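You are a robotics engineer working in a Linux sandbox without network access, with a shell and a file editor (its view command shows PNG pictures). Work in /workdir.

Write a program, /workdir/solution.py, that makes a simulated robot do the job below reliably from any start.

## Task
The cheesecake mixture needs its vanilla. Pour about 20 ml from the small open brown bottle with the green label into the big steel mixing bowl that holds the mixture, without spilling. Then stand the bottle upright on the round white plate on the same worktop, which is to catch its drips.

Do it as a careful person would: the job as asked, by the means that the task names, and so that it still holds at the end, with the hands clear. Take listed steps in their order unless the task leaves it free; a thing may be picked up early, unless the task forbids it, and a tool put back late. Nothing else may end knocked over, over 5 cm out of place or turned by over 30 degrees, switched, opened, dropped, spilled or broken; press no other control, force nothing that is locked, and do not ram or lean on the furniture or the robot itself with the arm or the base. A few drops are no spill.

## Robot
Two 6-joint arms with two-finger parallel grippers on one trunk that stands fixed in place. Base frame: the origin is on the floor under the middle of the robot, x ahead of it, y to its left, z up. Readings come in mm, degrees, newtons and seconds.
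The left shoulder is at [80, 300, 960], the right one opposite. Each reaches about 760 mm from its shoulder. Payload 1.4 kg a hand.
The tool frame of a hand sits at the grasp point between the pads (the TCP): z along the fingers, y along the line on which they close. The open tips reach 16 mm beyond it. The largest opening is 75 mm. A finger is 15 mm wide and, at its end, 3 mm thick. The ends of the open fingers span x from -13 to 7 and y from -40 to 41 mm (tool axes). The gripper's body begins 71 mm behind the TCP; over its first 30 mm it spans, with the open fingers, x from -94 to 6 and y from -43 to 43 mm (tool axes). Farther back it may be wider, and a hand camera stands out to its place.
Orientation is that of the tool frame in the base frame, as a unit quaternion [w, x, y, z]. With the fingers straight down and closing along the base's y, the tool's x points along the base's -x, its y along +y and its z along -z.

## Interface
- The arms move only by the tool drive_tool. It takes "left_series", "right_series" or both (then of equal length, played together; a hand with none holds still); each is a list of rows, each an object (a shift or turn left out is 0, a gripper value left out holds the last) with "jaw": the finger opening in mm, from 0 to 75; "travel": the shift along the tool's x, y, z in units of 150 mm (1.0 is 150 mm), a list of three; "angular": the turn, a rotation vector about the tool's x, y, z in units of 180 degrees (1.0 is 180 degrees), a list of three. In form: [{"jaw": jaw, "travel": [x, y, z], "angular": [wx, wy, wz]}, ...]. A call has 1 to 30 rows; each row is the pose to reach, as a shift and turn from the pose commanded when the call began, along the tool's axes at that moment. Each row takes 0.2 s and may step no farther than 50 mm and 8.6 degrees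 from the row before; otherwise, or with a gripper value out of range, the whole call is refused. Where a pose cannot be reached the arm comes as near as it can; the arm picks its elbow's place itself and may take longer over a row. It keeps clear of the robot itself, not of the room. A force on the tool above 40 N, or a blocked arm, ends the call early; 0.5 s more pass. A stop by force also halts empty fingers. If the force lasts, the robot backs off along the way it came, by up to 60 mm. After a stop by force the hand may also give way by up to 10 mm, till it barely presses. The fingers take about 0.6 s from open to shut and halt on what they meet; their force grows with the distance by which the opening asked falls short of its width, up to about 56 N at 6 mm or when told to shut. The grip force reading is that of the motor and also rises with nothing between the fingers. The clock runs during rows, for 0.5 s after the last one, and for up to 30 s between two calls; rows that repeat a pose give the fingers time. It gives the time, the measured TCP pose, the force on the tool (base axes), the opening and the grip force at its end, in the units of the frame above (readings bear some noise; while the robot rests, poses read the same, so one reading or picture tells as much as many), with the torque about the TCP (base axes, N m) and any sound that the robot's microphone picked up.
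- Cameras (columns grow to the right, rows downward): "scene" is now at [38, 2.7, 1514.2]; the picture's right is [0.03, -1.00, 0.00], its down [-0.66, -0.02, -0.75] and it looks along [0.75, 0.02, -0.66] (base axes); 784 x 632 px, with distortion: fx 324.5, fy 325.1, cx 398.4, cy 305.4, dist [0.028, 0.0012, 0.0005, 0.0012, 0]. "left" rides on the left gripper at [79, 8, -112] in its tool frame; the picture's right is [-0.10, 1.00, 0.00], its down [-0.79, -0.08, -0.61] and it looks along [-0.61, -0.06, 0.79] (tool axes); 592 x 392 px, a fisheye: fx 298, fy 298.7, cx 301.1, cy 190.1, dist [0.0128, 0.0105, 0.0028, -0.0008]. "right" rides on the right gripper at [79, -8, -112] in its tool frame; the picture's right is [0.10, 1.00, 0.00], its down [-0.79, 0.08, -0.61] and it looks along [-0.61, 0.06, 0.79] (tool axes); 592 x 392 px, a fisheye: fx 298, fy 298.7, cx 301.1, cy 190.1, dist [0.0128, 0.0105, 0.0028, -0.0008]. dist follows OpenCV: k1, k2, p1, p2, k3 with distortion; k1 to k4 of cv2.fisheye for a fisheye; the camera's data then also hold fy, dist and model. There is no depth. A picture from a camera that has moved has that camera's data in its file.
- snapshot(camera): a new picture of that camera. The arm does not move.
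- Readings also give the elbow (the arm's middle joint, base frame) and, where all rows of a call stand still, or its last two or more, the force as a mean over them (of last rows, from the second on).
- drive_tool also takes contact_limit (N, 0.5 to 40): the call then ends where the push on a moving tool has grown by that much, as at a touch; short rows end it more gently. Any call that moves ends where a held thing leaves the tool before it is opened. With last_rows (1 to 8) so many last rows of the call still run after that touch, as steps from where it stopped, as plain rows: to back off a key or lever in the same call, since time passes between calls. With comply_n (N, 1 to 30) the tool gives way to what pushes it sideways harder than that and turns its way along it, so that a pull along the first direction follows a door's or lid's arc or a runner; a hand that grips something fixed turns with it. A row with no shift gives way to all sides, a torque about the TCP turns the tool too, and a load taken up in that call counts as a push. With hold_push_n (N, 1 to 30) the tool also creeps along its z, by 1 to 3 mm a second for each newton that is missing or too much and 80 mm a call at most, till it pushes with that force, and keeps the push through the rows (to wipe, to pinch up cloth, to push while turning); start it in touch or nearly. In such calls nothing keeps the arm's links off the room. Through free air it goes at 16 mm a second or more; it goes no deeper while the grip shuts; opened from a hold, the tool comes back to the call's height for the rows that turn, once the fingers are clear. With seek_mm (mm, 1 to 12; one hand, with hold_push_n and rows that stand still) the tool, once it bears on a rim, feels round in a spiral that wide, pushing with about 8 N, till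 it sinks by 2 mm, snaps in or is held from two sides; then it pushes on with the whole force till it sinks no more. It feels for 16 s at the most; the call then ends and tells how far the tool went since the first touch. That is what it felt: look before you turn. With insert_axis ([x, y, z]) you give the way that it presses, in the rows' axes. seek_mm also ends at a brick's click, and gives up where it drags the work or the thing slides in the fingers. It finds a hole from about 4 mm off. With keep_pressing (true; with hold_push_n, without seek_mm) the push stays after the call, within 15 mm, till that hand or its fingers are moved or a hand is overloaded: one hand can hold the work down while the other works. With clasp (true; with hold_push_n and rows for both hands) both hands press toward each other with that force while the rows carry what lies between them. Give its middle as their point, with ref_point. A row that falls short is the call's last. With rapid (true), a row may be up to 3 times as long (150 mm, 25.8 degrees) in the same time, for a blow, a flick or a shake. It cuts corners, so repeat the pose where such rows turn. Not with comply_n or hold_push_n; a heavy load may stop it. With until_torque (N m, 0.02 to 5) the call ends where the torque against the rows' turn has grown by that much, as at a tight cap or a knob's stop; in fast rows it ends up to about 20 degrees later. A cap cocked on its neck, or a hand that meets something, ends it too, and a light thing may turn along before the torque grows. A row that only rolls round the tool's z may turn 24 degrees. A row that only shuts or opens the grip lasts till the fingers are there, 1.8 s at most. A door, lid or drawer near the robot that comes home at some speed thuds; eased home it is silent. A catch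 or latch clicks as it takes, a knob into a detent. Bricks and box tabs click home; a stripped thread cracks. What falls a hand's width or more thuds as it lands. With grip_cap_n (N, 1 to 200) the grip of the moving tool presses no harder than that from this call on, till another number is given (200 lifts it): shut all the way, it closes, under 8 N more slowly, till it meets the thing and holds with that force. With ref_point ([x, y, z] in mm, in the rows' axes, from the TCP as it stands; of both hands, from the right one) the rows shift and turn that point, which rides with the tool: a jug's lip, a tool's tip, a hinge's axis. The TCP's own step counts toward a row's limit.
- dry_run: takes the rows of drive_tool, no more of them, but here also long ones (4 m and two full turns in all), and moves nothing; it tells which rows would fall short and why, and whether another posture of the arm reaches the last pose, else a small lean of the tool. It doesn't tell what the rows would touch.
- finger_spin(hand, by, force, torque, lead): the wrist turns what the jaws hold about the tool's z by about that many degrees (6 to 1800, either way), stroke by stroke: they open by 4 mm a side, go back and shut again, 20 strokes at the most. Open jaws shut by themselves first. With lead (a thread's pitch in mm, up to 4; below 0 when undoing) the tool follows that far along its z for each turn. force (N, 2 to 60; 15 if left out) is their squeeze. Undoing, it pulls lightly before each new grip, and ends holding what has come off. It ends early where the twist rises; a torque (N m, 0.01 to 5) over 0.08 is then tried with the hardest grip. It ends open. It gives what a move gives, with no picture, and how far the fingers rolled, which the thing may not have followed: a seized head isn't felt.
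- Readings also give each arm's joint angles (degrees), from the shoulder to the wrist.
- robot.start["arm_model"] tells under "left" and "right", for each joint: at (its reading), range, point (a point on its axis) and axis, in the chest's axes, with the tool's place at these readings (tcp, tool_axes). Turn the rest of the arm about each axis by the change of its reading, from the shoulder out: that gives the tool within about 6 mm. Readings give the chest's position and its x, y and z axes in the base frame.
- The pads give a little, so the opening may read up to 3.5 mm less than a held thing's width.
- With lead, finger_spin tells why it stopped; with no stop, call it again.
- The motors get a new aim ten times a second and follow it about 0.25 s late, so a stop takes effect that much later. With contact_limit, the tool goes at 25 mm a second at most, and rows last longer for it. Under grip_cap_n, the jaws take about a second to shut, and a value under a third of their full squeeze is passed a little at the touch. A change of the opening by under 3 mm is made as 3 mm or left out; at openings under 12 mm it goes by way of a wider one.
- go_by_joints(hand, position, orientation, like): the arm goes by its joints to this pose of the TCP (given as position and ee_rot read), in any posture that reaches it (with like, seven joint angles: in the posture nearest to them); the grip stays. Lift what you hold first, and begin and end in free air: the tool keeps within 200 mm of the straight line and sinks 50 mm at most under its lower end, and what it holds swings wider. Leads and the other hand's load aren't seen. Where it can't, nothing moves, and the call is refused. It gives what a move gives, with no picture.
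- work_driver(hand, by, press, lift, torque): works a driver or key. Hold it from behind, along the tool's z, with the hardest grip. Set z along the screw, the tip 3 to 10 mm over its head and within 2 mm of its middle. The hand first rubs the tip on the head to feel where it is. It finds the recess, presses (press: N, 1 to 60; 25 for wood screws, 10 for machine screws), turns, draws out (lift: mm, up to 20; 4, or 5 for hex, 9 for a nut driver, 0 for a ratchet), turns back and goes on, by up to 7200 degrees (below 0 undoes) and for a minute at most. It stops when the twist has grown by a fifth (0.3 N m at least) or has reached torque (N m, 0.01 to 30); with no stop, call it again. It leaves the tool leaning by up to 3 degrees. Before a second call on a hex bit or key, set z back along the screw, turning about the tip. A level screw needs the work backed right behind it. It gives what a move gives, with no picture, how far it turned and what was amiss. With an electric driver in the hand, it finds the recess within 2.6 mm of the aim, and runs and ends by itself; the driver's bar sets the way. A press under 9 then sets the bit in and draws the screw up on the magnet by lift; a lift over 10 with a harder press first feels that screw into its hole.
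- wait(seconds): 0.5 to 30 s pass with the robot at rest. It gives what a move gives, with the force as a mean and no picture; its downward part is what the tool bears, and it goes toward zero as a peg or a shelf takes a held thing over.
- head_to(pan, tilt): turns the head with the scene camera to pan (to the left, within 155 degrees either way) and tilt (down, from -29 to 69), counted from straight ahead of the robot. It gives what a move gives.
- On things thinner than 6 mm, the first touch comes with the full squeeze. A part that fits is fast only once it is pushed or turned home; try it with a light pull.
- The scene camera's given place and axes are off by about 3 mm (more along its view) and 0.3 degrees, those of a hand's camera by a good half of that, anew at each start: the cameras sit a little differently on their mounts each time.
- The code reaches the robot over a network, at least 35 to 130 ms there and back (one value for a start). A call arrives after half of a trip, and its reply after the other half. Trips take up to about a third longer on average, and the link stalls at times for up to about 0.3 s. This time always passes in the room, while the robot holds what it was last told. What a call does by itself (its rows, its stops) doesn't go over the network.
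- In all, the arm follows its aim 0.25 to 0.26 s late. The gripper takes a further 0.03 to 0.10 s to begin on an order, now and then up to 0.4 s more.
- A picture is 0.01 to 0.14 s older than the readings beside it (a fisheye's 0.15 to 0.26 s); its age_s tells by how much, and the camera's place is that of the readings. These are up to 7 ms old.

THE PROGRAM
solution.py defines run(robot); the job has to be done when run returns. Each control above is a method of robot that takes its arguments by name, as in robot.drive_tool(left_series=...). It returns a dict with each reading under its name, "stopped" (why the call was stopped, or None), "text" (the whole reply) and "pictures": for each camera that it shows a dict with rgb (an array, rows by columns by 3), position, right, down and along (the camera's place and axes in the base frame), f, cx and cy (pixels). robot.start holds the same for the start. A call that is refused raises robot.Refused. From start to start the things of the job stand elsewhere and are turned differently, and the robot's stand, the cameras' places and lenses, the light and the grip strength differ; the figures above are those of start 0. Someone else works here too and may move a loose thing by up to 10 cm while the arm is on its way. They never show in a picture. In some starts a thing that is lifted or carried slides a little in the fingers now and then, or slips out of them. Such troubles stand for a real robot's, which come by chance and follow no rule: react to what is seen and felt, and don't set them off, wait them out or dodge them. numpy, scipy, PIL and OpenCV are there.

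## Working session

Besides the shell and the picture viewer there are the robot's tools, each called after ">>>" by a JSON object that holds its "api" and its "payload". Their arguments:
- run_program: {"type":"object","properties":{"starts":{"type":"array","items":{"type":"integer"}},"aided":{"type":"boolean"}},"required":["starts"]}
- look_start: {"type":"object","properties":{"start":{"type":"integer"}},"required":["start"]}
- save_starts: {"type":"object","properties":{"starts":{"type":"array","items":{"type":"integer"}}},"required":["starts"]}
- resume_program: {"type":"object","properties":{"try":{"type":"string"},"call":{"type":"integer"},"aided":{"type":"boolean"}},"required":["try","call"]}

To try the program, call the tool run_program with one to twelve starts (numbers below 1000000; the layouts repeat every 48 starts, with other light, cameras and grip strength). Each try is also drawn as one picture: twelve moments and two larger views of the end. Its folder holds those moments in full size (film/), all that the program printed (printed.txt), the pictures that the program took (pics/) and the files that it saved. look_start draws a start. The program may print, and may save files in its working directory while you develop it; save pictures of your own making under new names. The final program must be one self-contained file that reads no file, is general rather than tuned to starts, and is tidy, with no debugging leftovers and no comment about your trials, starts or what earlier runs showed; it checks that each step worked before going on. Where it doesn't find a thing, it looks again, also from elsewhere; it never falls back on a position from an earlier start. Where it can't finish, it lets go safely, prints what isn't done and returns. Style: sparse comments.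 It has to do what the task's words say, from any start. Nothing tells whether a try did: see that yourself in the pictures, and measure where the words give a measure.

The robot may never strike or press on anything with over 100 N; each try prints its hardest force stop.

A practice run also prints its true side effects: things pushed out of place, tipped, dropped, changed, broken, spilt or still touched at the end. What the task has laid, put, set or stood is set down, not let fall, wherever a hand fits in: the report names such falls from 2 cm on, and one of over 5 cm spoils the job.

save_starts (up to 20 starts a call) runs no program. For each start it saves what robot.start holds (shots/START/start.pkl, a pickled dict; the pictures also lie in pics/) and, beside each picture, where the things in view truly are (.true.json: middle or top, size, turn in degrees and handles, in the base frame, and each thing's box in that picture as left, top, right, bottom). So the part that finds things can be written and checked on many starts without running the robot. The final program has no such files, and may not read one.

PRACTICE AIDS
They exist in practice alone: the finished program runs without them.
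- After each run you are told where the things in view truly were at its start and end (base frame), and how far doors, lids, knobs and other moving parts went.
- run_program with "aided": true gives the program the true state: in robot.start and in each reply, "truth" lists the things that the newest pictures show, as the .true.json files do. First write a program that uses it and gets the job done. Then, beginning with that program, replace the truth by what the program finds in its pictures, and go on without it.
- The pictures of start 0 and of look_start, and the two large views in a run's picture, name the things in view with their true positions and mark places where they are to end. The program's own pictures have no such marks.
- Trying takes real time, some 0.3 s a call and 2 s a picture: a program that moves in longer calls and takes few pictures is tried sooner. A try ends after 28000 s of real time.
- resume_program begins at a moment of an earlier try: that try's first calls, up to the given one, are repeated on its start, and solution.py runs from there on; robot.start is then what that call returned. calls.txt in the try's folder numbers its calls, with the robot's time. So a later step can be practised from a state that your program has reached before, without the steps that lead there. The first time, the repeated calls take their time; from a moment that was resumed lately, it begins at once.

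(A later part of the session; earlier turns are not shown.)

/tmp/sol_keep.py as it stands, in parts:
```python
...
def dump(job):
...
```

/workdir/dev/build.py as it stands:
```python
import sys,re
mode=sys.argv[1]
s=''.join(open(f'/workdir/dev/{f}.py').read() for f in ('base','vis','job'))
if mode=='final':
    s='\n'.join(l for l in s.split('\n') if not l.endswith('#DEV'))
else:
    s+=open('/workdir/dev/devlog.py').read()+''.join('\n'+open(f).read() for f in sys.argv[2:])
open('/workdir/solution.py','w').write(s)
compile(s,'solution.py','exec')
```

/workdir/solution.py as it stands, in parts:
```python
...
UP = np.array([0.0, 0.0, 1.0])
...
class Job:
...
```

>>> {"api": "run_program", "payload": {"starts": [132,133,134,135,136,137,138,139,140,141,142,143]}}

```text
start 132: the program ran to its end; ended at 101 s after 238 calls; force stops 0; side effects: none; picture: runs/030_start132/film.png
truly, at the start (base frame, mm): vanilla extract bottle middle [487.0, 80.0, 962.0], turned 21.0 degrees; steel mixing bowl middle [649.0, 302.0, 973.0], turned -45.0 degrees; side plate middle [571.0, -95.0, 910.0], turned -159.0 degrees; mixer speed switch middle [368.0, 425.0, 1014.0], slid to -0.0 (shut 0.0, open 21.0); hand mixer middle [428.0, 397.0, 1002.0], turned -26.0 degrees; beater middle [528.0, 329.0, 1057.0], turned 64.0 degrees; beater middle [543.0, 361.0, 1057.0], turned 64.0 degrees; front left ring key middle [643.0, 197.0, 903.0], slid to -0.0 (shut 0.0, open 2.0); back left ring key middle [661.0, 179.0, 903.0], slid to -0.0 (shut 0.0, open 2.0); right pan cupboard door middle [391.0, 357.0, 509.0], turned to 0.0 degrees (shut 0.0, open 92.0); front right ring key middle [680.0, 161.0, 903.0], slid to -0.0 (shut 0.0, open 2.0); bamboo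 chopping board middle [607.0, 577.0, 911.0], turned -47.0 degrees; top baking drawer middle [764.0, -134.0, 756.0], slid to 0.0 (shut 0.0, open 380.0); back right ring key middle [698.0, 142.0, 903.0], slid to -0.0 (shut 0.0, open 2.0); strawberry middle [582.0, 624.0, 941.0], turned -25.0 degrees; dessert glass middle [378.0, 723.0, 941.0], turned -45.0 degrees
truly, at the end (base frame, mm): vanilla extract bottle middle [553.0, -81.0, 968.0], turned 9.0 degrees; steel mixing bowl middle [649.0, 302.0, 973.0], turned -45.0 degrees; side plate middle [571.0, -95.0, 910.0], turned -159.0 degrees; hand mixer middle [428.0, 397.0, 1002.0], turned -26.0 degrees; beater middle [528.0, 329.0, 1057.0], turned 64.0 degrees; beater middle [543.0, 361.0, 1057.0], turned 64.0 degrees; front left ring key middle [643.0, 197.0, 903.0], slid to -0.0 (shut 0.0, open 2.0); back left ring key middle [661.0, 179.0, 903.0], slid to -0.0 (shut 0.0, open 2.0); front right ring key middle [680.0, 161.0, 903.0], slid to -0.0 (shut 0.0, open 2.0); back right ring key middle [698.0, 142.0, 903.0], slid to -0.0 (shut 0.0, open 2.0); bamboo chopping board middle [607.0, 577.0, 911.0], turned -47.0 degrees
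truly, parts that move: mixer speed switch slides from 0 (shut) to 21 (open) mm: -0 at the start, -0 to -0 on the way, -0 at the end; front left ring key slides from 0 (shut) to 2 (open) mm: -0 at the start, -0 to -0 on the way, -0 at the end; back left ring key slides from 0 (shut) to 2 (open) mm: -0 at the start, -0 to -0 on the way, -0 at the end; right pan cupboard door turns from 0 (shut) to 92 (open) degrees: 0 at the start, 0 to 0 on the way, 0 at the end; front right ring key slides from 0 (shut) to 2 (open) mm: -0 at the start, -0 to -0 on the way, -0 at the end; top baking drawer slides from 0 (shut) to 380 (open) mm: 0 at the start, 0 to 0 on the way, 0 at the end; back right ring key slides from 0 (shut) to 2 (open) mm: -0 at the start, -0 to -0 on the way, -0 at the end; hob minus key slides from 0 (shut) to 2 (open) mm: -0 at the start, -0 to -0 on the way, -0 at the end
The vanilla is poured and the bottle stands on the plate.

start 133: the program ran to its end; ended at 186 s after 384 calls; force stops 0; side effects: none; picture: runs/030_start133/film.png
truly, at the start (base frame, mm): vanilla extract bottle middle [513.0, -33.0, 962.0], turned 127.0 degrees; steel mixing bowl middle [685.0, 266.0, 973.0], turned -45.0 degrees; side plate middle [653.0, -169.0, 910.0], turned 121.0 degrees; hand mixer middle [463.0, 361.0, 1002.0], turned -26.0 degrees; beater middle [563.0, 294.0, 1057.0], turned 64.0 degrees; beater middle [579.0, 326.0, 1057.0], turned 64.0 degrees; front left ring key middle [678.0, 162.0, 903.0], slid to -0.0 (shut 0.0, open 2.0); back left ring key middle [697.0, 144.0, 903.0], slid to -0.0 (shut 0.0, open 2.0); front right ring key middle [715.0, 125.0, 903.0], slid to -0.0 (shut 0.0, open 2.0); back right ring key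 middle [733.0, 107.0, 903.0], slid to -0.0 (shut 0.0, open 2.0); right pan cupboard door middle [427.0, 321.0, 509.0], turned to 0.0 degrees (shut 0.0, open 92.0); hob minus key middle [759.0, 81.0, 903.0], slid to -0.0 (shut 0.0, open 2.0); bamboo chopping board middle [642.0, 542.0, 911.0], turned -47.0 degrees; hob plus key middle [779.0, 61.0, 903.0], slid to -0.0 (shut 0.0, open 2.0); strawberry middle [617.0, 589.0, 941.0], turned -25.0 degrees; top baking drawer middle [799.0, -170.0, 756.0], slid to 0.0 (shut 0.0, open 380.0)
truly, at the end (base frame, mm): vanilla extract bottle middle [660.0, -167.0, 968.0], turned 118.0 degrees; steel mixing bowl middle [685.0, 266.0, 973.0], turned -45.0 degrees; side plate middle [653.0, -169.0, 910.0], turned 121.0 degrees; mixer speed switch middle [403.0, 390.0, 1014.0], slid to -0.0 (shut 0.0, open 21.0); hand mixer middle [463.0, 361.0, 1002.0], turned -26.0 degrees; beater middle [563.0, 294.0, 1057.0], turned 64.0 degrees; beater middle [579.0, 326.0, 1057.0], turned 64.0 degrees; front left ring key middle [678.0, 162.0, 903.0], slid to -0.0 (shut 0.0, open 2.0); back left ring key middle [697.0, 144.0, 903.0], slid to -0.0 (shut 0.0, open 2.0); dessert glass middle [414.0, 688.0, 941.0], turned -45.0 degrees; front right ring key middle [715.0, 125.0, 903.0], slid to -0.0 (shut 0.0, open 2.0); bamboo chopping board middle [642.0, 542.0, 911.0], turned -47.0 degrees
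truly, parts that move: front left ring key slides from 0 (shut) to 2 (open) mm: -0 at the start, -0 to -0 on the way, -0 at the end; back left ring key slides from 0 (shut) to 2 (open) mm: -0 at the start, -0 to -0 on the way, -0 at the end; front right ring key slides from 0 (shut) to 2 (open) mm: -0 at the start, -0 to -0 on the way, -0 at the end; back right ring key slides from 0 (shut) to 2 (open) mm: -0 at the start, -0 to -0 on the way, -0 at the end; right pan cupboard door turns from 0 (shut) to 92 (open) degrees: 0 at the start, 0 to 0 on the way, 0 at the end; hob minus key slides from 0 (shut) to 2 (open) mm: -0 at the start, -0 to -0 on the way, -0 at the end; hob plus key slides from 0 (shut) to 2 (open) mm: -0 at the start, -0 to -0 on the way, -0 at the end; top baking drawer slides from 0 (shut) to 380 (open) mm: 0 at the start, 0 to 0 on the way, 0 at the end
the bottle slid down to its neck; trying again
The vanilla is poured and the bottle stands on the plate.

start 134: the program ran to its end; ended at 164 s after 261 calls; force stops 0; side effects: none; picture: runs/030_start134/film.png
truly, at the start (base frame, mm): vanilla extract bottle middle [578.0, 8.0, 962.0], turned 77.0 degrees; steel mixing bowl middle [685.0, 266.0, 973.0], turned -45.0 degrees; side plate middle [699.0, -231.0, 910.0], turned 5.0 degrees; hand mixer middle [463.0, 361.0, 1002.0], turned -26.0 degrees; beater middle [563.0, 294.0, 1057.0], turned 64.0 degrees; beater middle [579.0, 326.0, 1057.0], turned 64.0 degrees; front left ring key middle [678.0, 162.0, 903.0], slid to -0.0 (shut 0.0, open 2.0); back left ring key middle [697.0, 144.0, 903.0], slid to -0.0 (shut 0.0, open 2.0); front right ring key middle [715.0, 125.0, 903.0], slid to -0.0 (shut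 0.0, open 2.0); back right ring key middle [733.0, 107.0, 903.0], slid to -0.0 (shut 0.0, open 2.0); right pan cupboard door middle [427.0, 321.0, 509.0], turned to 0.0 degrees (shut 0.0, open 92.0); hob minus key middle [759.0, 81.0, 903.0], slid to -0.0 (shut 0.0, open 2.0); bamboo chopping board middle [642.0, 542.0, 911.0], turned -47.0 degrees; hob plus key middle [779.0, 61.0, 903.0], slid to -0.0 (shut 0.0, open 2.0); strawberry middle [617.0, 589.0, 941.0], turned -25.0 degrees; top baking drawer middle [799.0, -170.0, 756.0], slid to 0.0 (shut 0.0, open 380.0)
truly, at the end (base frame, mm): vanilla extract bottle middle [710.0, -228.0, 968.0], turned 50.0 degrees; steel mixing bowl middle [685.0, 266.0, 973.0], turned -45.0 degrees; side plate middle [699.0, -231.0, 910.0], turned 5.0 degrees; mixer speed switch middle [403.0, 390.0, 1014.0], slid to -0.0 (shut 0.0, open 21.0); beater eject button middle [409.0, 387.0, 1062.0], slid to -0.0 (shut 0.0, open 5.0); hand mixer middle [463.0, 361.0, 1002.0], turned -26.0 degrees; beater middle [563.0, 294.0, 1057.0], turned 64.0 degrees; beater middle [579.0, 326.0, 1057.0], turned 64.0 degrees; front left ring key middle [678.0, 162.0, 903.0], slid to -0.0 (shut 0.0, open 2.0); back left ring key middle [697.0, 144.0, 903.0], slid to -0.0 (shut 0.0, open 2.0); front right ring key middle [715.0, 125.0, 903.0], slid to -0.0 (shut 0.0, open 2.0); dessert glass middle [414.0, 688.0, 941.0], turned -45.0 degrees
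truly, parts that move: front left ring key slides from 0 (shut) to 2 (open) mm: -0 at the start, -0 to -0 on the way, -0 at the end; back left ring key slides from 0 (shut) to 2 (open) mm: -0 at the start, -0 to -0 on the way, -0 at the end; front right ring key slides from 0 (shut) to 2 (open) mm: -0 at the start, -0 to -0 on the way, -0 at the end; back right ring key slides from 0 (shut) to 2 (open) mm: -0 at the start, -0 to -0 on the way, -0 at the end; right pan cupboard door turns from 0 (shut) to 92 (open) degrees: 0 at the start, 0 to 0 on the way, 0 at the end; hob minus key slides from 0 (shut) to 2 (open) mm: -0 at the start, -0 to -0 on the way, -0 at the end; hob plus key slides from 0 (shut) to 2 (open) mm: -0 at the start, -0 to -0 on the way, -0 at the end; top baking drawer slides from 0 (shut) to 380 (open) mm: 0 at the start, 0 to 0 on the way, 0 at the end
the bottle has slid too far in the fingers; trying again
The vanilla is poured and the bottle stands on the plate.

start 135: the program ran to its end; ended at 160 s after 340 calls; force stops 0; side effects: none; picture: runs/030_start135/film.png
truly, at the start (base frame, mm): vanilla extract bottle middle [552.0, 93.0, 962.0], turned -118.0 degrees; steel mixing bowl middle [685.0, 266.0, 973.0], turned -45.0 degrees; side plate middle [670.0, -194.0, 910.0], turned 49.0 degrees; hand mixer middle [463.0, 361.0, 1002.0], turned -26.0 degrees; beater middle [563.0, 294.0, 1057.0], turned 64.0 degrees; beater middle [579.0, 326.0, 1057.0], turned 64.0 degrees; front left ring key middle [678.0, 162.0, 903.0], slid to -0.0 (shut 0.0, open 2.0); back left ring key middle [697.0, 144.0, 903.0], slid to -0.0 (shut 0.0, open 2.0); front right ring key middle [715.0, 125.0, 903.0], slid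 to -0.0 (shut 0.0, open 2.0); right pan cupboard door middle [427.0, 321.0, 509.0], turned to 0.0 degrees (shut 0.0, open 92.0); bamboo chopping board middle [642.0, 542.0, 911.0], turned -47.0 degrees; strawberry middle [617.0, 589.0, 941.0], turned -25.0 degrees; top baking drawer middle [799.0, -170.0, 756.0], slid to 0.0 (shut 0.0, open 380.0)
truly, at the end (base frame, mm): vanilla extract bottle middle [676.0, -193.0, 968.0], turned -173.0 degrees; steel mixing bowl middle [685.0, 266.0, 973.0], turned -45.0 degrees; side plate middle [670.0, -194.0, 910.0], turned 49.0 degrees; mixer speed switch middle [403.0, 390.0, 1014.0], slid to -0.0 (shut 0.0, open 21.0); beater eject button middle [409.0, 387.0, 1062.0], slid to -0.0 (shut 0.0, open 5.0); hand mixer middle [463.0, 361.0, 1002.0], turned -26.0 degrees; beater middle [563.0, 294.0, 1057.0], turned 64.0 degrees; beater middle [579.0, 326.0, 1057.0], turned 64.0 degrees; front left ring key middle [678.0, 162.0, 903.0], slid to -0.0 (shut 0.0, open 2.0); back left ring key middle [697.0, 144.0, 903.0], slid to -0.0 (shut 0.0, open 2.0); front right ring key middle [715.0, 125.0, 903.0], slid to -0.0 (shut 0.0, open 2.0); dessert glass middle [414.0, 688.0, 941.0], turned -45.0 degrees
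truly, parts that move: front left ring key slides from 0 (shut) to 2 (open) mm: -0 at the start, -0 to -0 on the way, -0 at the end; back left ring key slides from 0 (shut) to 2 (open) mm: -0 at the start, -0 to -0 on the way, -0 at the end; front right ring key slides from 0 (shut) to 2 (open) mm: -0 at the start, -0 to -0 on the way, -0 at the end; right pan cupboard door turns from 0 (shut) to 92 (open) degrees: 0 at the start, 0 to 0 on the way, 0 at the end; top baking drawer slides from 0 (shut) to 380 (open) mm: 0 at the start, 0 to 0 on the way, 0 at the end; back right ring key slides from 0 (shut) to 2 (open) mm: -0 at the start, -0 to -0 on the way, -0 at the end; hob minus key slides from 0 (shut) to 2 (open) mm: -0 at the start, -0 to -0 on the way, -0 at the end; hob plus key slides from 0 (shut) to 2 (open) mm: -0 at the start, -0 to -0 on the way, -0 at the end
The vanilla is poured and the bottle stands on the plate.

start 136: the program ran to its end; ended at 188 s after 418 calls; force stops 0; side effects: none; picture: runs/030_start136/film.png
truly, at the start (base frame, mm): vanilla extract bottle middle [540.0, 33.0, 962.0], turned 35.0 degrees; steel mixing bowl middle [649.0, 302.0, 973.0], turned -45.0 degrees; side plate middle [610.0, -141.0, 910.0], turned -158.0 degrees; mixer speed switch middle [368.0, 425.0, 1014.0], slid to -0.0 (shut 0.0, open 21.0); hand mixer middle [428.0, 397.0, 1002.0], turned -26.0 degrees; beater middle [528.0, 329.0, 1057.0], turned 64.0 degrees; beater middle [543.0, 361.0, 1057.0], turned 64.0 degrees; front left ring key middle [643.0, 197.0, 903.0], slid to -0.0 (shut 0.0, open 2.0); back left ring key middle [661.0, 179.0, 903.0], slid to -0.0 (shut 0.0, open 2.0); right pan cupboard door middle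 [391.0, 357.0, 509.0], turned to 0.0 degrees (shut 0.0, open 92.0); front right ring key middle [680.0, 161.0, 903.0], slid to -0.0 (shut 0.0, open 2.0); bamboo chopping board middle [607.0, 577.0, 911.0], turned -47.0 degrees; back right ring key middle [698.0, 142.0, 903.0], slid to -0.0 (shut 0.0, open 2.0); top baking drawer middle [764.0, -134.0, 756.0], slid to 0.0 (shut 0.0, open 380.0); strawberry middle [582.0, 624.0, 941.0], turned -25.0 degrees; dessert glass middle [378.0, 723.0, 941.0], turned -45.0 degrees
truly, at the end (base frame, mm): vanilla extract bottle middle [617.0, -139.0, 968.0], turned 27.0 degrees; steel mixing bowl middle [649.0, 302.0, 973.0], turned -45.0 degrees; side plate middle [610.0, -141.0, 910.0], turned -158.0 degrees; hand mixer middle [428.0, 397.0, 1002.0], turned -26.0 degrees; beater middle [528.0, 329.0, 1057.0], turned 64.0 degrees; beater middle [543.0, 361.0, 1057.0], turned 64.0 degrees; front left ring key middle [643.0, 197.0, 903.0], slid to -0.0 (shut 0.0, open 2.0); back left ring key middle [661.0, 179.0, 903.0], slid to -0.0 (shut 0.0, open 2.0); front right ring key middle [680.0, 161.0, 903.0], slid to -0.0 (shut 0.0, open 2.0); back right ring key middle [698.0, 142.0, 903.0], slid to -0.0 (shut 0.0, open 2.0); bamboo chopping board middle [607.0, 577.0, 911.0], turned -47.0 degrees
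truly, parts that move: mixer speed switch slides from 0 (shut) to 21 (open) mm: -0 at the start, -0 to -0 on the way, -0 at the end; front left ring key slides from 0 (shut) to 2 (open) mm: -0 at the start, -0 to -0 on the way, -0 at the end; back left ring key slides from 0 (shut) to 2 (open) mm: -0 at the start, -0 to -0 on the way, -0 at the end; right pan cupboard door turns from 0 (shut) to 92 (open) degrees: 0 at the start, 0 to 0 on the way, 0 at the end; front right ring key slides from 0 (shut) to 2 (open) mm: -0 at the start, -0 to -0 on the way, -0 at the end; back right ring key slides from 0 (shut) to 2 (open) mm: -0 at the start, -0 to -0 on the way, -0 at the end; top baking drawer slides from 0 (shut) to 380 (open) mm: 0 at the start, 0 to 0 on the way, 0 at the end; hob minus key slides from 0 (shut) to 2 (open) mm: -0 at the start, -0 to -0 on the way, -0 at the end
The vanilla is poured and the bottle stands on the plate.

start 137: the program ran to its end; ended at 169 s after 328 calls; force stops 0; side effects: none; picture: runs/030_start137/film.png
truly, at the start (base frame, mm): vanilla extract bottle middle [542.0, 19.0, 962.0], turned -106.0 degrees; steel mixing bowl middle [649.0, 231.0, 973.0], turned -45.0 degrees; side plate middle [571.0, -179.0, 910.0], turned 132.0 degrees; mixer speed switch middle [368.0, 355.0, 1014.0], slid to -0.0 (shut 0.0, open 21.0); hand mixer middle [428.0, 326.0, 1002.0], turned -26.0 degrees; beater middle [528.0, 258.0, 1057.0], turned 64.0 degrees; beater middle [543.0, 291.0, 1057.0], turned 64.0 degrees; front left ring key middle [643.0, 127.0, 903.0], slid to -0.0 (shut 0.0, open 2.0); back left ring key middle [661.0, 108.0, 903.0], slid to -0.0 (shut 0.0, open 2.0); right pan cupboard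 door middle [391.0, 286.0, 509.0], turned to 0.0 degrees (shut 0.0, open 92.0); top baking drawer middle [764.0, -205.0, 756.0], slid to 0.0 (shut 0.0, open 380.0); bamboo chopping board middle [607.0, 507.0, 911.0], turned -47.0 degrees; front right ring key middle [680.0, 90.0, 903.0], slid to -0.0 (shut 0.0, open 2.0); black bottle cap middle [785.0, -148.0, 908.0], turned -45.0 degrees; dessert glass middle [378.0, 653.0, 941.0], turned -45.0 degrees; strawberry middle [582.0, 554.0, 941.0], turned -25.0 degrees
truly, at the end (base frame, mm): vanilla extract bottle middle [570.0, -174.0, 968.0], turned -154.0 degrees; steel mixing bowl middle [649.0, 231.0, 973.0], turned -45.0 degrees; side plate middle [571.0, -179.0, 910.0], turned 132.0 degrees; mixer speed switch middle [368.0, 355.0, 1014.0], slid to -0.0 (shut 0.0, open 21.0); hand mixer middle [428.0, 326.0, 1002.0], turned -26.0 degrees; beater middle [528.0, 258.0, 1057.0], turned 64.0 degrees; beater middle [543.0, 291.0, 1057.0], turned 64.0 degrees; front left ring key middle [643.0, 127.0, 903.0], slid to -0.0 (shut 0.0, open 2.0); bamboo chopping board middle [607.0, 507.0, 911.0], turned -47.0 degrees; back left ring key middle [661.0, 108.0, 903.0], slid to -0.0 (shut 0.0, open 2.0); dessert glass middle [378.0, 653.0, 941.0], turned -45.0 degrees; strawberry middle [582.0, 554.0, 941.0], turned -25.0 degrees; front right ring key middle [680.0, 90.0, 903.0], slid to -0.0 (shut 0.0, open 2.0); back right ring key middle [698.0, 71.0, 903.0], slid to -0.0 (shut 0.0, open 2.0)
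truly, parts that move: mixer speed switch slides from 0 (shut) to 21 (open) mm: -0 at the start, -0 to -0 on the way, -0 at the end; front left ring key slides from 0 (shut) to 2 (open) mm: -0 at the start, -0 to -0 on the way, -0 at the end; back left ring key slides from 0 (shut) to 2 (open) mm: -0 at the start, -0 to -0 on the way, -0 at the end; right pan cupboard door turns from 0 (shut) to 92 (open) degrees: 0 at the start, 0 to 0 on the way, 0 at the end; top baking drawer slides from 0 (shut) to 380 (open) mm: 0 at the start, 0 to 0 on the way, 0 at the end; front right ring key slides from 0 (shut) to 2 (open) mm: -0 at the start, -0 to -0 on the way, -0 at the end; back right ring key slides from 0 (shut) to 2 (open) mm: -0 at the start, -0 to -0 on the way, -0 at the end; hob minus key slides from 0 (shut) to 2 (open) mm: -0 at the start, -0 to -0 on the way, -0 at the end
The vanilla is poured and the bottle stands on the plate.

start 138: the program ran to its end; ended at 138 s after 224 calls; force stops 0; side effects: none; picture: runs/030_start138/film.png
truly, at the start (base frame, mm): vanilla extract bottle middle [574.0, 10.0, 962.0], turned -128.0 degrees; steel mixing bowl middle [685.0, 266.0, 973.0], turned -45.0 degrees; side plate middle [733.0, -226.0, 910.0], turned 131.0 degrees; hand mixer middle [463.0, 361.0, 1002.0], turned -26.0 degrees; beater middle [563.0, 294.0, 1057.0], turned 64.0 degrees; beater middle [579.0, 326.0, 1057.0], turned 64.0 degrees; front left ring key middle [678.0, 162.0, 903.0], slid to -0.0 (shut 0.0, open 2.0); back left ring key middle [697.0, 144.0, 903.0], slid to -0.0 (shut 0.0, open 2.0); front right ring key middle [715.0, 125.0, 903.0], slid to -0.0 (shut 0.0, open 2.0); back right ring key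 middle [733.0, 107.0, 903.0], slid to -0.0 (shut 0.0, open 2.0); right pan cupboard door middle [427.0, 321.0, 509.0], turned to 0.0 degrees (shut 0.0, open 92.0); hob minus key middle [759.0, 81.0, 903.0], slid to -0.0 (shut 0.0, open 2.0); bamboo chopping board middle [642.0, 542.0, 911.0], turned -47.0 degrees; hob plus key middle [779.0, 61.0, 903.0], slid to -0.0 (shut 0.0, open 2.0); strawberry middle [617.0, 589.0, 941.0], turned -25.0 degrees; top baking drawer middle [799.0, -170.0, 756.0], slid to 0.0 (shut 0.0, open 380.0)
truly, at the end (base frame, mm): vanilla extract bottle middle [726.0, -229.0, 968.0], turned -154.0 degrees; steel mixing bowl middle [685.0, 266.0, 973.0], turned -45.0 degrees; side plate middle [733.0, -226.0, 910.0], turned 131.0 degrees; mixer speed switch middle [403.0, 390.0, 1014.0], slid to -0.0 (shut 0.0, open 21.0); beater eject button middle [409.0, 387.0, 1062.0], slid to -0.0 (shut 0.0, open 5.0); hand mixer middle [463.0, 361.0, 1002.0], turned -26.0 degrees; beater middle [563.0, 294.0, 1057.0], turned 64.0 degrees; beater middle [579.0, 326.0, 1057.0], turned 64.0 degrees; front left ring key middle [678.0, 162.0, 903.0], slid to -0.0 (shut 0.0, open 2.0); back left ring key middle [697.0, 144.0, 903.0], slid to -0.0 (shut 0.0, open 2.0); dessert glass middle [414.0, 688.0, 941.0], turned -45.0 degrees; front right ring key middle [715.0, 125.0, 903.0], slid to -0.0 (shut 0.0, open 2.0); bamboo chopping board middle [642.0, 542.0, 911.0], turned -47.0 degrees
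truly, parts that move: front left ring key slides from 0 (shut) to 2 (open) mm: -0 at the start, -0 to -0 on the way, -0 at the end; back left ring key slides from 0 (shut) to 2 (open) mm: -0 at the start, -0 to -0 on the way, -0 at the end; front right ring key slides from 0 (shut) to 2 (open) mm: -0 at the start, -0 to -0 on the way, -0 at the end; back right ring key slides from 0 (shut) to 2 (open) mm: -0 at the start, -0 to -0 on the way, -0 at the end; right pan cupboard door turns from 0 (shut) to 92 (open) degrees: 0 at the start, 0 to 0 on the way, 0 at the end; hob minus key slides from 0 (shut) to 2 (open) mm: -0 at the start, -0 to -0 on the way, -0 at the end; hob plus key slides from 0 (shut) to 2 (open) mm: -0 at the start, -0 to -0 on the way, -0 at the end; top baking drawer slides from 0 (shut) to 380 (open) mm: 0 at the start, 0 to 0 on the way, 0 at the end
The vanilla is poured and the bottle stands on the plate.

start 139: the program ran to its end; ended at 191 s after 384 calls; force stops 0; side effects: none; picture: runs/030_start139/film.png
truly, at the start (base frame, mm): vanilla extract bottle middle [667.0, 1.0, 962.0], turned -100.0 degrees; steel mixing bowl middle [685.0, 266.0, 973.0], turned -45.0 degrees; side plate middle [704.0, -246.0, 910.0], turned 30.0 degrees; hand mixer middle [463.0, 361.0, 1002.0], turned -26.0 degrees; beater middle [563.0, 294.0, 1057.0], turned 64.0 degrees; beater middle [579.0, 326.0, 1057.0], turned 64.0 degrees; right pan cupboard door middle [427.0, 321.0, 509.0], turned to 0.0 degrees (shut 0.0, open 92.0); hob minus key middle [759.0, 81.0, 903.0], slid to -0.0 (shut 0.0, open 2.0); bamboo chopping board middle [642.0, 542.0, 911.0], turned -47.0 degrees; hob plus key middle [779.0, 61.0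, 903.0], slid to -0.0 (shut 0.0, open 2.0); strawberry middle [617.0, 589.0, 941.0], turned -25.0 degrees; top baking drawer middle [799.0, -170.0, 756.0], slid to 0.0 (shut 0.0, open 380.0)
truly, at the end (base frame, mm): vanilla extract bottle middle [698.0, -240.0, 968.0], turned -120.0 degrees; steel mixing bowl middle [685.0, 266.0, 973.0], turned -45.0 degrees; side plate middle [704.0, -246.0, 910.0], turned 30.0 degrees; mixer speed switch middle [403.0, 390.0, 1014.0], slid to -0.0 (shut 0.0, open 21.0); hand mixer middle [463.0, 361.0, 1002.0], turned -26.0 degrees; beater middle [563.0, 294.0, 1057.0], turned 64.0 degrees; beater middle [579.0, 326.0, 1057.0], turned 64.0 degrees; back left ring key middle [697.0, 144.0, 903.0], slid to -0.0 (shut 0.0, open 2.0); dessert glass middle [414.0, 688.0, 941.0], turned -45.0 degrees; front right ring key middle [715.0, 125.0, 903.0], slid to -0.0 (shut 0.0, open 2.0); bamboo chopping board middle [642.0, 542.0, 911.0], turned -47.0 degrees
truly, parts that move: right pan cupboard door turns from 0 (shut) to 92 (open) degrees: 0 at the start, 0 to 0 on the way, 0 at the end; hob minus key slides from 0 (shut) to 2 (open) mm: -0 at the start, -0 to -0 on the way, -0 at the end; hob plus key slides from 0 (shut) to 2 (open) mm: -0 at the start, -0 to -0 on the way, -0 at the end; top baking drawer slides from 0 (shut) to 380 (open) mm: 0 at the start, 0 to 0 on the way, 0 at the end; front left ring key slides from 0 (shut) to 2 (open) mm: -0 at the start, -0 to -0 on the way, -0 at the end; back left ring key slides from 0 (shut) to 2 (open) mm: -0 at the start, -0 to -0 on the way, -0 at the end; front right ring key slides from 0 (shut) to 2 (open) mm: -0 at the start, -0 to -0 on the way, -0 at the end; back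 right ring key slides from 0 (shut) to 2 (open) mm: -0 at the start, -0 to -0 on the way, -0 at the end
The vanilla is poured and the bottle stands on the plate.

start 140: the program ran to its end; ended at 153 s after 326 calls; force stops 0; side effects: none; picture: runs/030_start140/film.png
truly, at the start (base frame, mm): vanilla extract bottle middle [520.0, 108.0, 962.0], turned -161.0 degrees; steel mixing bowl middle [649.0, 302.0, 973.0], turned -45.0 degrees; side plate middle [629.0, -132.0, 910.0], turned 118.0 degrees; mixer speed switch middle [368.0, 425.0, 1014.0], slid to -0.0 (shut 0.0, open 21.0); hand mixer middle [428.0, 397.0, 1002.0], turned -26.0 degrees; beater middle [528.0, 329.0, 1057.0], turned 64.0 degrees; beater middle [543.0, 361.0, 1057.0], turned 64.0 degrees; front left ring key middle [643.0, 197.0, 903.0], slid to -0.0 (shut 0.0, open 2.0); right pan cupboard door middle [391.0, 357.0, 509.0], turned to 0.0 degrees (shut 0.0, open 92.0); bamboo chopping board middle [607.0, 577.0, 911.0], turned -47.0 degrees; top baking drawer middle [764.0, -134.0, 756.0], slid to 0.0 (shut 0.0, open 380.0); strawberry middle [582.0, 624.0, 941.0], turned -25.0 degrees; dessert glass middle [378.0, 723.0, 941.0], turned -45.0 degrees
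truly, at the end (base frame, mm): vanilla extract bottle middle [636.0, -134.0, 968.0], turned 153.0 degrees; steel mixing bowl middle [649.0, 302.0, 973.0], turned -45.0 degrees; side plate middle [629.0, -132.0, 910.0], turned 118.0 degrees; hand mixer middle [428.0, 397.0, 1002.0], turned -26.0 degrees; beater middle [528.0, 329.0, 1057.0], turned 64.0 degrees; beater middle [543.0, 361.0, 1057.0], turned 64.0 degrees; front left ring key middle [643.0, 197.0, 903.0], slid to -0.0 (shut 0.0, open 2.0); back left ring key middle [661.0, 179.0, 903.0], slid to -0.0 (shut 0.0, open 2.0); front right ring key middle [680.0, 161.0, 903.0], slid to -0.0 (shut 0.0, open 2.0); back right ring key middle [698.0, 142.0, 903.0], slid to -0.0 (shut 0.0, open 2.0); bamboo chopping board middle [607.0, 577.0, 911.0], turned -47.0 degrees
truly, parts that move: mixer speed switch slides from 0 (shut) to 21 (open) mm: -0 at the start, -0 to -0 on the way, -0 at the end; front left ring key slides from 0 (shut) to 2 (open) mm: -0 at the start, -0 to -0 on the way, -0 at the end; right pan cupboard door turns from 0 (shut) to 92 (open) degrees: 0 at the start, 0 to 0 on the way, 0 at the end; top baking drawer slides from 0 (shut) to 380 (open) mm: 0 at the start, 0 to 0 on the way, 0 at the end; back left ring key slides from 0 (shut) to 2 (open) mm: -0 at the start, -0 to -0 on the way, -0 at the end; front right ring key slides from 0 (shut) to 2 (open) mm: -0 at the start, -0 to -0 on the way, -0 at the end; back right ring key slides from 0 (shut) to 2 (open) mm: -0 at the start, -0 to -0 on the way, -0 at the end; hob minus key slides from 0 (shut) to 2 (open) mm: -0 at the start, -0 to -0 on the way, -0 at the end
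The vanilla is poured and the bottle stands on the plate.

start 141: the program ran to its end; ended at 138 s after 241 calls; force stops 0; side effects: none; picture: runs/030_start141/film.png
truly, at the start (base frame, mm): vanilla extract bottle middle [513.0, -67.0, 962.0], turned 34.0 degrees; steel mixing bowl middle [685.0, 266.0, 973.0], turned -45.0 degrees; side plate middle [670.0, -190.0, 910.0], turned -24.0 degrees; hand mixer middle [463.0, 361.0, 1002.0], turned -26.0 degrees; beater middle [563.0, 294.0, 1057.0], turned 64.0 degrees; beater middle [579.0, 326.0, 1057.0], turned 64.0 degrees; front left ring key middle [678.0, 162.0, 903.0], slid to -0.0 (shut 0.0, open 2.0); back left ring key middle [697.0, 144.0, 903.0], slid to -0.0 (shut 0.0, open 2.0); front right ring key middle [715.0, 125.0, 903.0], slid to -0.0 (shut 0.0, open 2.0); right pan cupboard door middle [427.0, 321.0, 509.0], turned to 0.0 degrees (shut 0.0, open 92.0); bamboo chopping board middle [642.0, 542.0, 911.0], turned -47.0 degrees; strawberry middle [617.0, 589.0, 941.0], turned -25.0 degrees; top baking drawer middle [799.0, -170.0, 756.0], slid to 0.0 (shut 0.0, open 380.0)
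truly, at the end (base frame, mm): vanilla extract bottle middle [676.0, -189.0, 968.0], turned 17.0 degrees; steel mixing bowl middle [685.0, 266.0, 973.0], turned -45.0 degrees; side plate middle [670.0, -190.0, 910.0], turned -24.0 degrees; mixer speed switch middle [403.0, 390.0, 1014.0], slid to -0.0 (shut 0.0, open 21.0); beater eject button middle [409.0, 387.0, 1062.0], slid to -0.0 (shut 0.0, open 5.0); hand mixer middle [463.0, 361.0, 1002.0], turned -26.0 degrees; beater middle [563.0, 294.0, 1057.0], turned 64.0 degrees; beater middle [579.0, 326.0, 1057.0], turned 64.0 degrees; front left ring key middle [678.0, 162.0, 903.0], slid to -0.0 (shut 0.0, open 2.0); back left ring key middle [697.0, 144.0, 903.0], slid to -0.0 (shut 0.0, open 2.0); front right ring key middle [715.0, 125.0, 903.0], slid to -0.0 (shut 0.0, open 2.0); dessert glass middle [414.0, 688.0, 941.0], turned -45.0 degrees; bamboo chopping board middle [642.0, 542.0, 911.0], turned -47.0 degrees
truly, parts that move: front left ring key slides from 0 (shut) to 2 (open) mm: -0 at the start, -0 to -0 on the way, -0 at the end; back left ring key slides from 0 (shut) to 2 (open) mm: -0 at the start, -0 to -0 on the way, -0 at the end; front right ring key slides from 0 (shut) to 2 (open) mm: -0 at the start, -0 to -0 on the way, -0 at the end; right pan cupboard door turns from 0 (shut) to 92 (open) degrees: 0 at the start, 0 to 0 on the way, 0 at the end; top baking drawer slides from 0 (shut) to 380 (open) mm: 0 at the start, 0 to 0 on the way, 0 at the end; back right ring key slides from 0 (shut) to 2 (open) mm: -0 at the start, -0 to -0 on the way, -0 at the end; hob minus key slides from 0 (shut) to 2 (open) mm: -0 at the start, -0 to -0 on the way, -0 at the end; hob plus key slides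 from 0 (shut) to 2 (open) mm: -0 at the start, -0 to -0 on the way, -0 at the end
The vanilla is poured and the bottle stands on the plate.

start 142: the program ran to its end; ended at 125 s after 231 calls; force stops 0; side effects: none; picture: runs/030_start142/film.png
truly, at the start (base frame, mm): vanilla extract bottle middle [573.0, -13.0, 962.0], turned 49.0 degrees; steel mixing bowl middle [685.0, 266.0, 973.0], turned -45.0 degrees; side plate middle [686.0, -199.0, 910.0], turned -30.0 degrees; hand mixer middle [463.0, 361.0, 1002.0], turned -26.0 degrees; beater middle [563.0, 294.0, 1057.0], turned 64.0 degrees; beater middle [579.0, 326.0, 1057.0], turned 64.0 degrees; front left ring key middle [678.0, 162.0, 903.0], slid to -0.0 (shut 0.0, open 2.0); right pan cupboard door middle [427.0, 321.0, 509.0], turned to 0.0 degrees (shut 0.0, open 92.0); bamboo chopping board middle [642.0, 542.0, 911.0], turned -47.0 degrees; hob plus key middle [779.0, 61.0, 903.0], slid to -0.0 (shut 0.0, open 2.0); strawberry middle [617.0, 589.0, 941.0], turned -25.0 degrees; top baking drawer middle [799.0, -170.0, 756.0], slid to 0.0 (shut 0.0, open 380.0)
truly, at the end (base frame, mm): vanilla extract bottle middle [694.0, -197.0, 968.0], turned 28.0 degrees; steel mixing bowl middle [685.0, 266.0, 973.0], turned -45.0 degrees; side plate middle [686.0, -199.0, 910.0], turned -30.0 degrees; mixer speed switch middle [403.0, 390.0, 1014.0], slid to -0.0 (shut 0.0, open 21.0); hand mixer middle [463.0, 361.0, 1002.0], turned -26.0 degrees; beater middle [563.0, 294.0, 1057.0], turned 64.0 degrees; beater middle [579.0, 326.0, 1057.0], turned 64.0 degrees; front left ring key middle [678.0, 162.0, 903.0], slid to -0.0 (shut 0.0, open 2.0); back left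 ring key middle [697.0, 144.0, 903.0], slid to -0.0 (shut 0.0, open 2.0); dessert glass middle [414.0, 688.0, 941.0], turned -45.0 degrees; front right ring key middle [715.0, 125.0, 903.0], slid to -0.0 (shut 0.0, open 2.0); bamboo chopping board middle [642.0, 542.0, 911.0], turned -47.0 degrees
truly, parts that move: front left ring key slides from 0 (shut) to 2 (open) mm: -0 at the start, -0 to -0 on the way, -0 at the end; right pan cupboard door turns from 0 (shut) to 92 (open) degrees: 0 at the start, 0 to 0 on the way, 0 at the end; hob plus key slides from 0 (shut) to 2 (open) mm: -0 at the start, -0 to -0 on the way, -0 at the end; top baking drawer slides from 0 (shut) to 380 (open) mm: 0 at the start, 0 to 0 on the way, 0 at the end; back left ring key slides from 0 (shut) to 2 (open) mm: -0 at the start, -0 to -0 on the way, -0 at the end; front right ring key slides from 0 (shut) to 2 (open) mm: -0 at the start, -0 to -0 on the way, -0 at the end; back right ring key slides from 0 (shut) to 2 (open) mm: -0 at the start, -0 to -0 on the way, -0 at the end; hob minus key slides from 0 (shut) to 2 (open) mm: -0 at the start, -0 to -0 on the way, -0 at the end
The vanilla is poured and the bottle stands on the plate.

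start 143: the program ran to its end; ended at 157 s after 337 calls; force stops 0; side effects: none; picture: runs/030_start143/film.png
truly, at the start (base frame, mm): vanilla extract bottle middle [525.0, 28.0, 962.0], turned -101.0 degrees; steel mixing bowl middle [649.0, 302.0, 973.0], turned -45.0 degrees; side plate middle [658.0, -174.0, 910.0], turned -55.0 degrees; mixer speed switch middle [368.0, 425.0, 1014.0], slid to -0.0 (shut 0.0, open 21.0); hand mixer middle [428.0, 397.0, 1002.0], turned -26.0 degrees; beater middle [528.0, 329.0, 1057.0], turned 64.0 degrees; beater middle [543.0, 361.0, 1057.0], turned 64.0 degrees; front left ring key middle [643.0, 197.0, 903.0], slid to -0.0 (shut 0.0, open 2.0); back left ring key middle [661.0, 179.0, 903.0], slid to -0.0 (shut 0.0, open 2.0); right pan cupboard door middle [391.0, 357.0, 509.0], turned to 0.0 degrees (shut 0.0, open 92.0); front right ring key middle [680.0, 161.0, 903.0], slid to -0.0 (shut 0.0, open 2.0); bamboo chopping board middle [607.0, 577.0, 911.0], turned -47.0 degrees; top baking drawer middle [764.0, -134.0, 756.0], slid to 0.0 (shut 0.0, open 380.0); back right ring key middle [698.0, 142.0, 903.0], slid to -0.0 (shut 0.0, open 2.0); strawberry middle [582.0, 624.0, 941.0], turned -25.0 degrees; black bottle cap middle [785.0, -78.0, 908.0], turned -45.0 degrees
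truly, at the end (base frame, mm): vanilla extract bottle middle [667.0, -169.0, 968.0], turned -123.0 degrees; steel mixing bowl middle [649.0, 302.0, 973.0], turned -45.0 degrees; side plate middle [658.0, -174.0, 910.0], turned -55.0 degrees; hand mixer middle [428.0, 397.0, 1002.0], turned -26.0 degrees; beater middle [528.0, 329.0, 1057.0], turned 64.0 degrees; beater middle [543.0, 361.0, 1057.0], turned 64.0 degrees; front left ring key middle [643.0, 197.0, 903.0], slid to -0.0 (shut 0.0, open 2.0); back left ring key middle [661.0, 179.0, 903.0], slid to -0.0 (shut 0.0, open 2.0); front right ring key middle [680.0, 161.0, 903.0], slid to -0.0 (shut 0.0, open 2.0); back right ring key middle [698.0, 142.0, 903.0], slid to -0.0 (shut 0.0, open 2.0); bamboo chopping board middle [607.0, 577.0, 911.0], turned -47.0 degrees
truly, parts that move: mixer speed switch slides from 0 (shut) to 21 (open) mm: -0 at the start, -0 to -0 on the way, -0 at the end; front left ring key slides from 0 (shut) to 2 (open) mm: -0 at the start, -0 to -0 on the way, -0 at the end; back left ring key slides from 0 (shut) to 2 (open) mm: -0 at the start, -0 to -0 on the way, -0 at the end; right pan cupboard door turns from 0 (shut) to 92 (open) degrees: 0 at the start, 0 to 0 on the way, 0 at the end; front right ring key slides from 0 (shut) to 2 (open) mm: -0 at the start, -0 to -0 on the way, -0 at the end; top baking drawer slides from 0 (shut) to 380 (open) mm: 0 at the start, 0 to 0 on the way, 0 at the end; back right ring key slides from 0 (shut) to 2 (open) mm: -0 at the start, -0 to -0 on the way, -0 at the end; hob minus key slides from 0 (shut) to 2 (open) mm: -0 at the start, -0 to -0 on the way, -0 at the end
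The vanilla is poured and the bottle stands on the plate.
```

```bash
cd /workdir && head -5 runs/030_start132/calls.txt | cut -c1-160; for s in 132 133 134 135 136 137 138 139 140 141 142 143; do echo "== $s"; grep -n -A3 "wait" runs/030_start$s/calls.txt | tail -7 | cut -c1-70 | tr '\n' '|'; echo; done; ls runs/030_start132 runs/030_start132/film
```

```text
1 1.6 s drive_tool
2 3.1 s drive_tool
3 3.2 s snapshot
4 6.1 s drive_tool
5 6.1 s snapshot
== 132
--|213:213 71.7 s wait|214-214 73.0 s drive_tool|215:215 75.6 s wait|216-216 77.0 s drive_tool|217-217 80.8 s drive_tool|218-218 80.8 s snapshot|
== 133
--|304:304 98.1 s wait|305-305 99.9 s drive_tool|306:306 102.5 s wait|307-307 103.7 s drive_tool|308-308 107.7 s drive_tool|309-309 107.8 s snapshot|
== 134
--|178:178 76.1 s wait|179-179 77.5 s drive_tool|180:180 80.1 s wait|181-181 81.3 s drive_tool|182-182 85.1 s drive_tool|183-183 85.2 s snapshot|
== 135
--|280:280 94.4 s wait|281-281 96.0 s drive_tool|282:282 98.6 s wait|283-283 99.9 s drive_tool|284-284 103.1 s drive_tool|285-285 103.2 s snapshot|
== 136
--|358:358 123.4 s wait|359-359 125.3 s drive_tool|360:360 127.9 s wait|361-361 129.1 s drive_tool|362-362 133.1 s drive_tool|363-363 133.2 s snapshot|
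== 137
--|269:269 104.2 s wait|270-270 105.9 s drive_tool|271:271 108.5 s wait|272-272 109.8 s drive_tool|273-273 113.1 s drive_tool|274-274 113.2 s snapshot|
== 138
--|163:163 72.5 s wait|164-164 74.1 s drive_tool|165:165 76.7 s wait|166-166 77.9 s drive_tool|167-167 81.7 s drive_tool|168-168 81.8 s snapshot|
== 139
--|305:305 106.3 s wait|306-306 108.1 s drive_tool|307:307 110.7 s wait|308-308 111.9 s drive_tool|309-309 115.4 s drive_tool|310-310 115.5 s snapshot|
== 140
--|267:267 90.2 s wait|268-268 91.8 s drive_tool|269:269 94.3 s wait|270-270 95.7 s drive_tool|271-271 98.9 s drive_tool|272-272 99.0 s snapshot|
== 141
--|184:184 78.1 s wait|185-185 79.7 s drive_tool|186:186 82.3 s wait|187-187 83.5 s drive_tool|188-188 87.7 s drive_tool|189-189 87.7 s snapshot|
== 142
--|175:175 66.6 s wait|176-176 68.2 s drive_tool|177:177 70.7 s wait|178-178 72.2 s drive_tool|179-179 75.9 s drive_tool|180-180 76.0 s snapshot|
== 143
--|281:281 95.3 s wait|282-282 96.9 s drive_tool|283:283 99.5 s wait|284-284 100.9 s drive_tool|285-285 104.8 s drive_tool|286-286 104.9 s snapshot|
runs/030_start132:
calls.txt
film
film.png
pics
printed.txt
solution.py

runs/030_start132/film:
00_0s.png
01_9s.png
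02_22s.png
03_27s.png
04_37s.png
05_49s.png
06_60s.png
07_77s.png
08_86s.png
09_88s.png
10_101s.png
11_101s.png
```

```bash
cd /workdir && python3 - <<'EOF'
import cv2,glob,numpy as np
ims=[]
for s in range(132,144):
    im=cv2.imread(sorted(glob.glob(f'runs/030_start{s}/pics/*scene.png'))[-1])[210:450,200:600].copy()
    cv2.putText(im,str(s),(5,20),0,0.6,(0,255,255),2); ims.append(im)
cv2.imwrite('dev/z.png',np.vstack([np.hstack(ims[i:i+3]) for i in range(0,12,3)]))
EOF
```

```text
(no output)
```

View /workdir/dev/z.png

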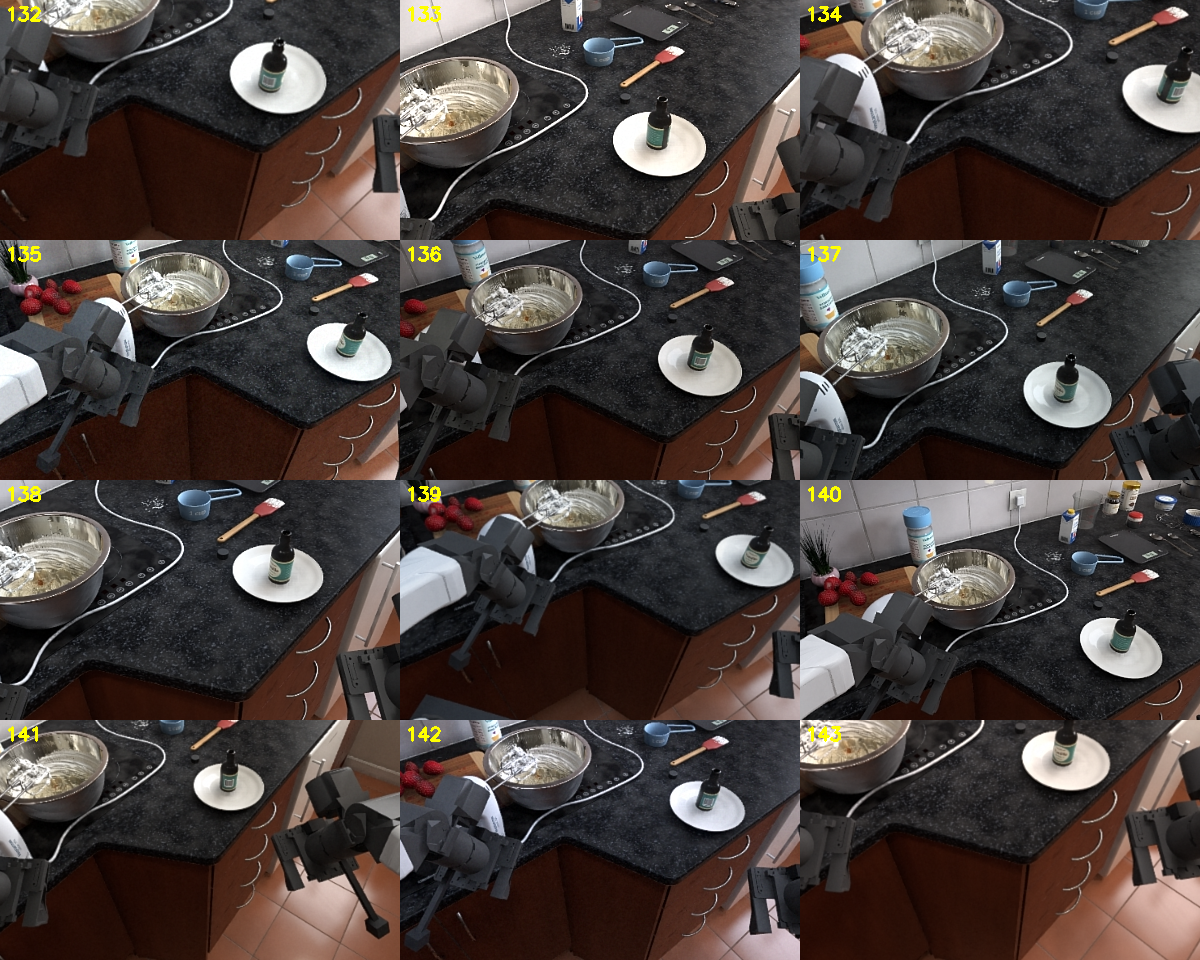

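```bash
cd /workdir && cat > dev/x_rest.py <<'EOF'
def run(robot):
    job = Job(robot)
    hand = job.left
    hand.jaw, hand.width = 0.0, hand.gap
    axis = hand.R.T @ UP
    hand.held = (-52 * axis + np.array([0, 0, 7.]), axis)
    job.truth = {}
    job.bowl = np.array([hand.p[0] + 120, hand.p[1] + 260, 1041.])
    job.bowl = np.array([min(max(job.bowl[0], 650), 690), min(max(job.bowl[1], 230), 290), 1041.])
    try:
        dump(job)
    except Stop:
        pass
EOF
python3 dev/build.py dev dev/x_rest.py
```

```text
(no output)
```

>>> {"api": "resume_program", "payload": {"try": "030_start132", "call": 217, "aided": true}}

```text
start 132: the program ran to its end; ended at 112 s after 6 calls; force stops 0; side effects: vanilla bottle tipped; spilled 47 ml or g; vanilla bottle is still touched; something was spilt; picture: runs/031_start132/film.png
truly, at the start (base frame, mm): vanilla extract bottle middle [487.0, 80.0, 962.0], turned 21.0 degrees; steel mixing bowl middle [649.0, 302.0, 973.0], turned -45.0 degrees; side plate middle [571.0, -95.0, 910.0], turned -159.0 degrees; mixer speed switch middle [368.0, 425.0, 1014.0], slid to -0.0 (shut 0.0, open 21.0); hand mixer middle [428.0, 397.0, 1002.0], turned -26.0 degrees; beater middle [528.0, 329.0, 1057.0], turned 64.0 degrees; beater middle [543.0, 361.0, 1057.0], turned 64.0 degrees; front left ring key middle [643.0, 197.0, 903.0], slid to -0.0 (shut 0.0, open 2.0); back left ring key middle [661.0, 179.0, 903.0], slid to -0.0 (shut 0.0, open 2.0); right pan cupboard door middle [391.0, 357.0, 509.0], turned to 0.0 degrees (shut 0.0, open 92.0); front right ring key middle [680.0, 161.0, 903.0], slid to -0.0 (shut 0.0, open 2.0); bamboo chopping board middle [607.0, 577.0, 911.0], turned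 -47.0 degrees; top baking drawer middle [764.0, -134.0, 756.0], slid to 0.0 (shut 0.0, open 380.0); back right ring key middle [698.0, 142.0, 903.0], slid to -0.0 (shut 0.0, open 2.0); strawberry middle [582.0, 624.0, 941.0], turned -25.0 degrees; dessert glass middle [378.0, 723.0, 941.0], turned -45.0 degrees
truly, at the end (base frame, mm): vanilla extract bottle middle [549.0, -41.0, 1204.0], turned -5.0 degrees; steel mixing bowl middle [649.0, 302.0, 973.0], turned -45.0 degrees; side plate middle [571.0, -95.0, 910.0], turned -159.0 degrees; black bottle cap middle [785.0, -78.0, 908.0], turned -45.0 degrees; hob minus key middle [724.0, 116.0, 903.0], slid to -0.0 (shut 0.0, open 2.0); back right ring key middle [698.0, 142.0, 903.0], slid to -0.0 (shut 0.0, open 2.0); hob plus key middle [744.0, 96.0, 903.0], slid to -0.0 (shut 0.0, open 2.0); front right ring key middle [680.0, 161.0, 903.0], slid to -0.0 (shut 0.0, open 2.0); beater middle [528.0, 329.0, 1057.0], turned 64.0 degrees; back left ring key middle [661.0, 179.0, 903.0], slid to -0.0 (shut 0.0, open 2.0); hob power key middle [770.0, 70.0, 903.0], slid to -0.0 (shut 0.0, open 2.0); front left ring key middle [643.0, 197.0, 903.0], slid to -0.0 (shut 0.0, open 2.0); beater middle [543.0, 361.0, 1057.0], turned 64.0 degrees
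truly, parts that move: mixer speed switch slides from 0 (shut) to 21 (open) mm: -0 at the start, -0 to -0 on the way, -0 at the end; front left ring key slides from 0 (shut) to 2 (open) mm: -0 at the start, -0 to -0 on the way, -0 at the end; back left ring key slides from 0 (shut) to 2 (open) mm: -0 at the start, -0 to -0 on the way, -0 at the end; right pan cupboard door turns from 0 (shut) to 92 (open) degrees: 0 at the start, 0 to 0 on the way, 0 at the end; front right ring key slides from 0 (shut) to 2 (open) mm: -0 at the start, -0 to -0 on the way, -0 at the end; top baking drawer slides from 0 (shut) to 380 (open) mm: 0 at the start, 0 to 0 on the way, 0 at the end; back right ring key slides from 0 (shut) to 2 (open) mm: -0 at the start, -0 to -0 on the way, -0 at the end; hob minus key slides from 0 (shut) to 2 (open) mm: -0 at the start, -0 to -0 on the way, -0 at the end
```

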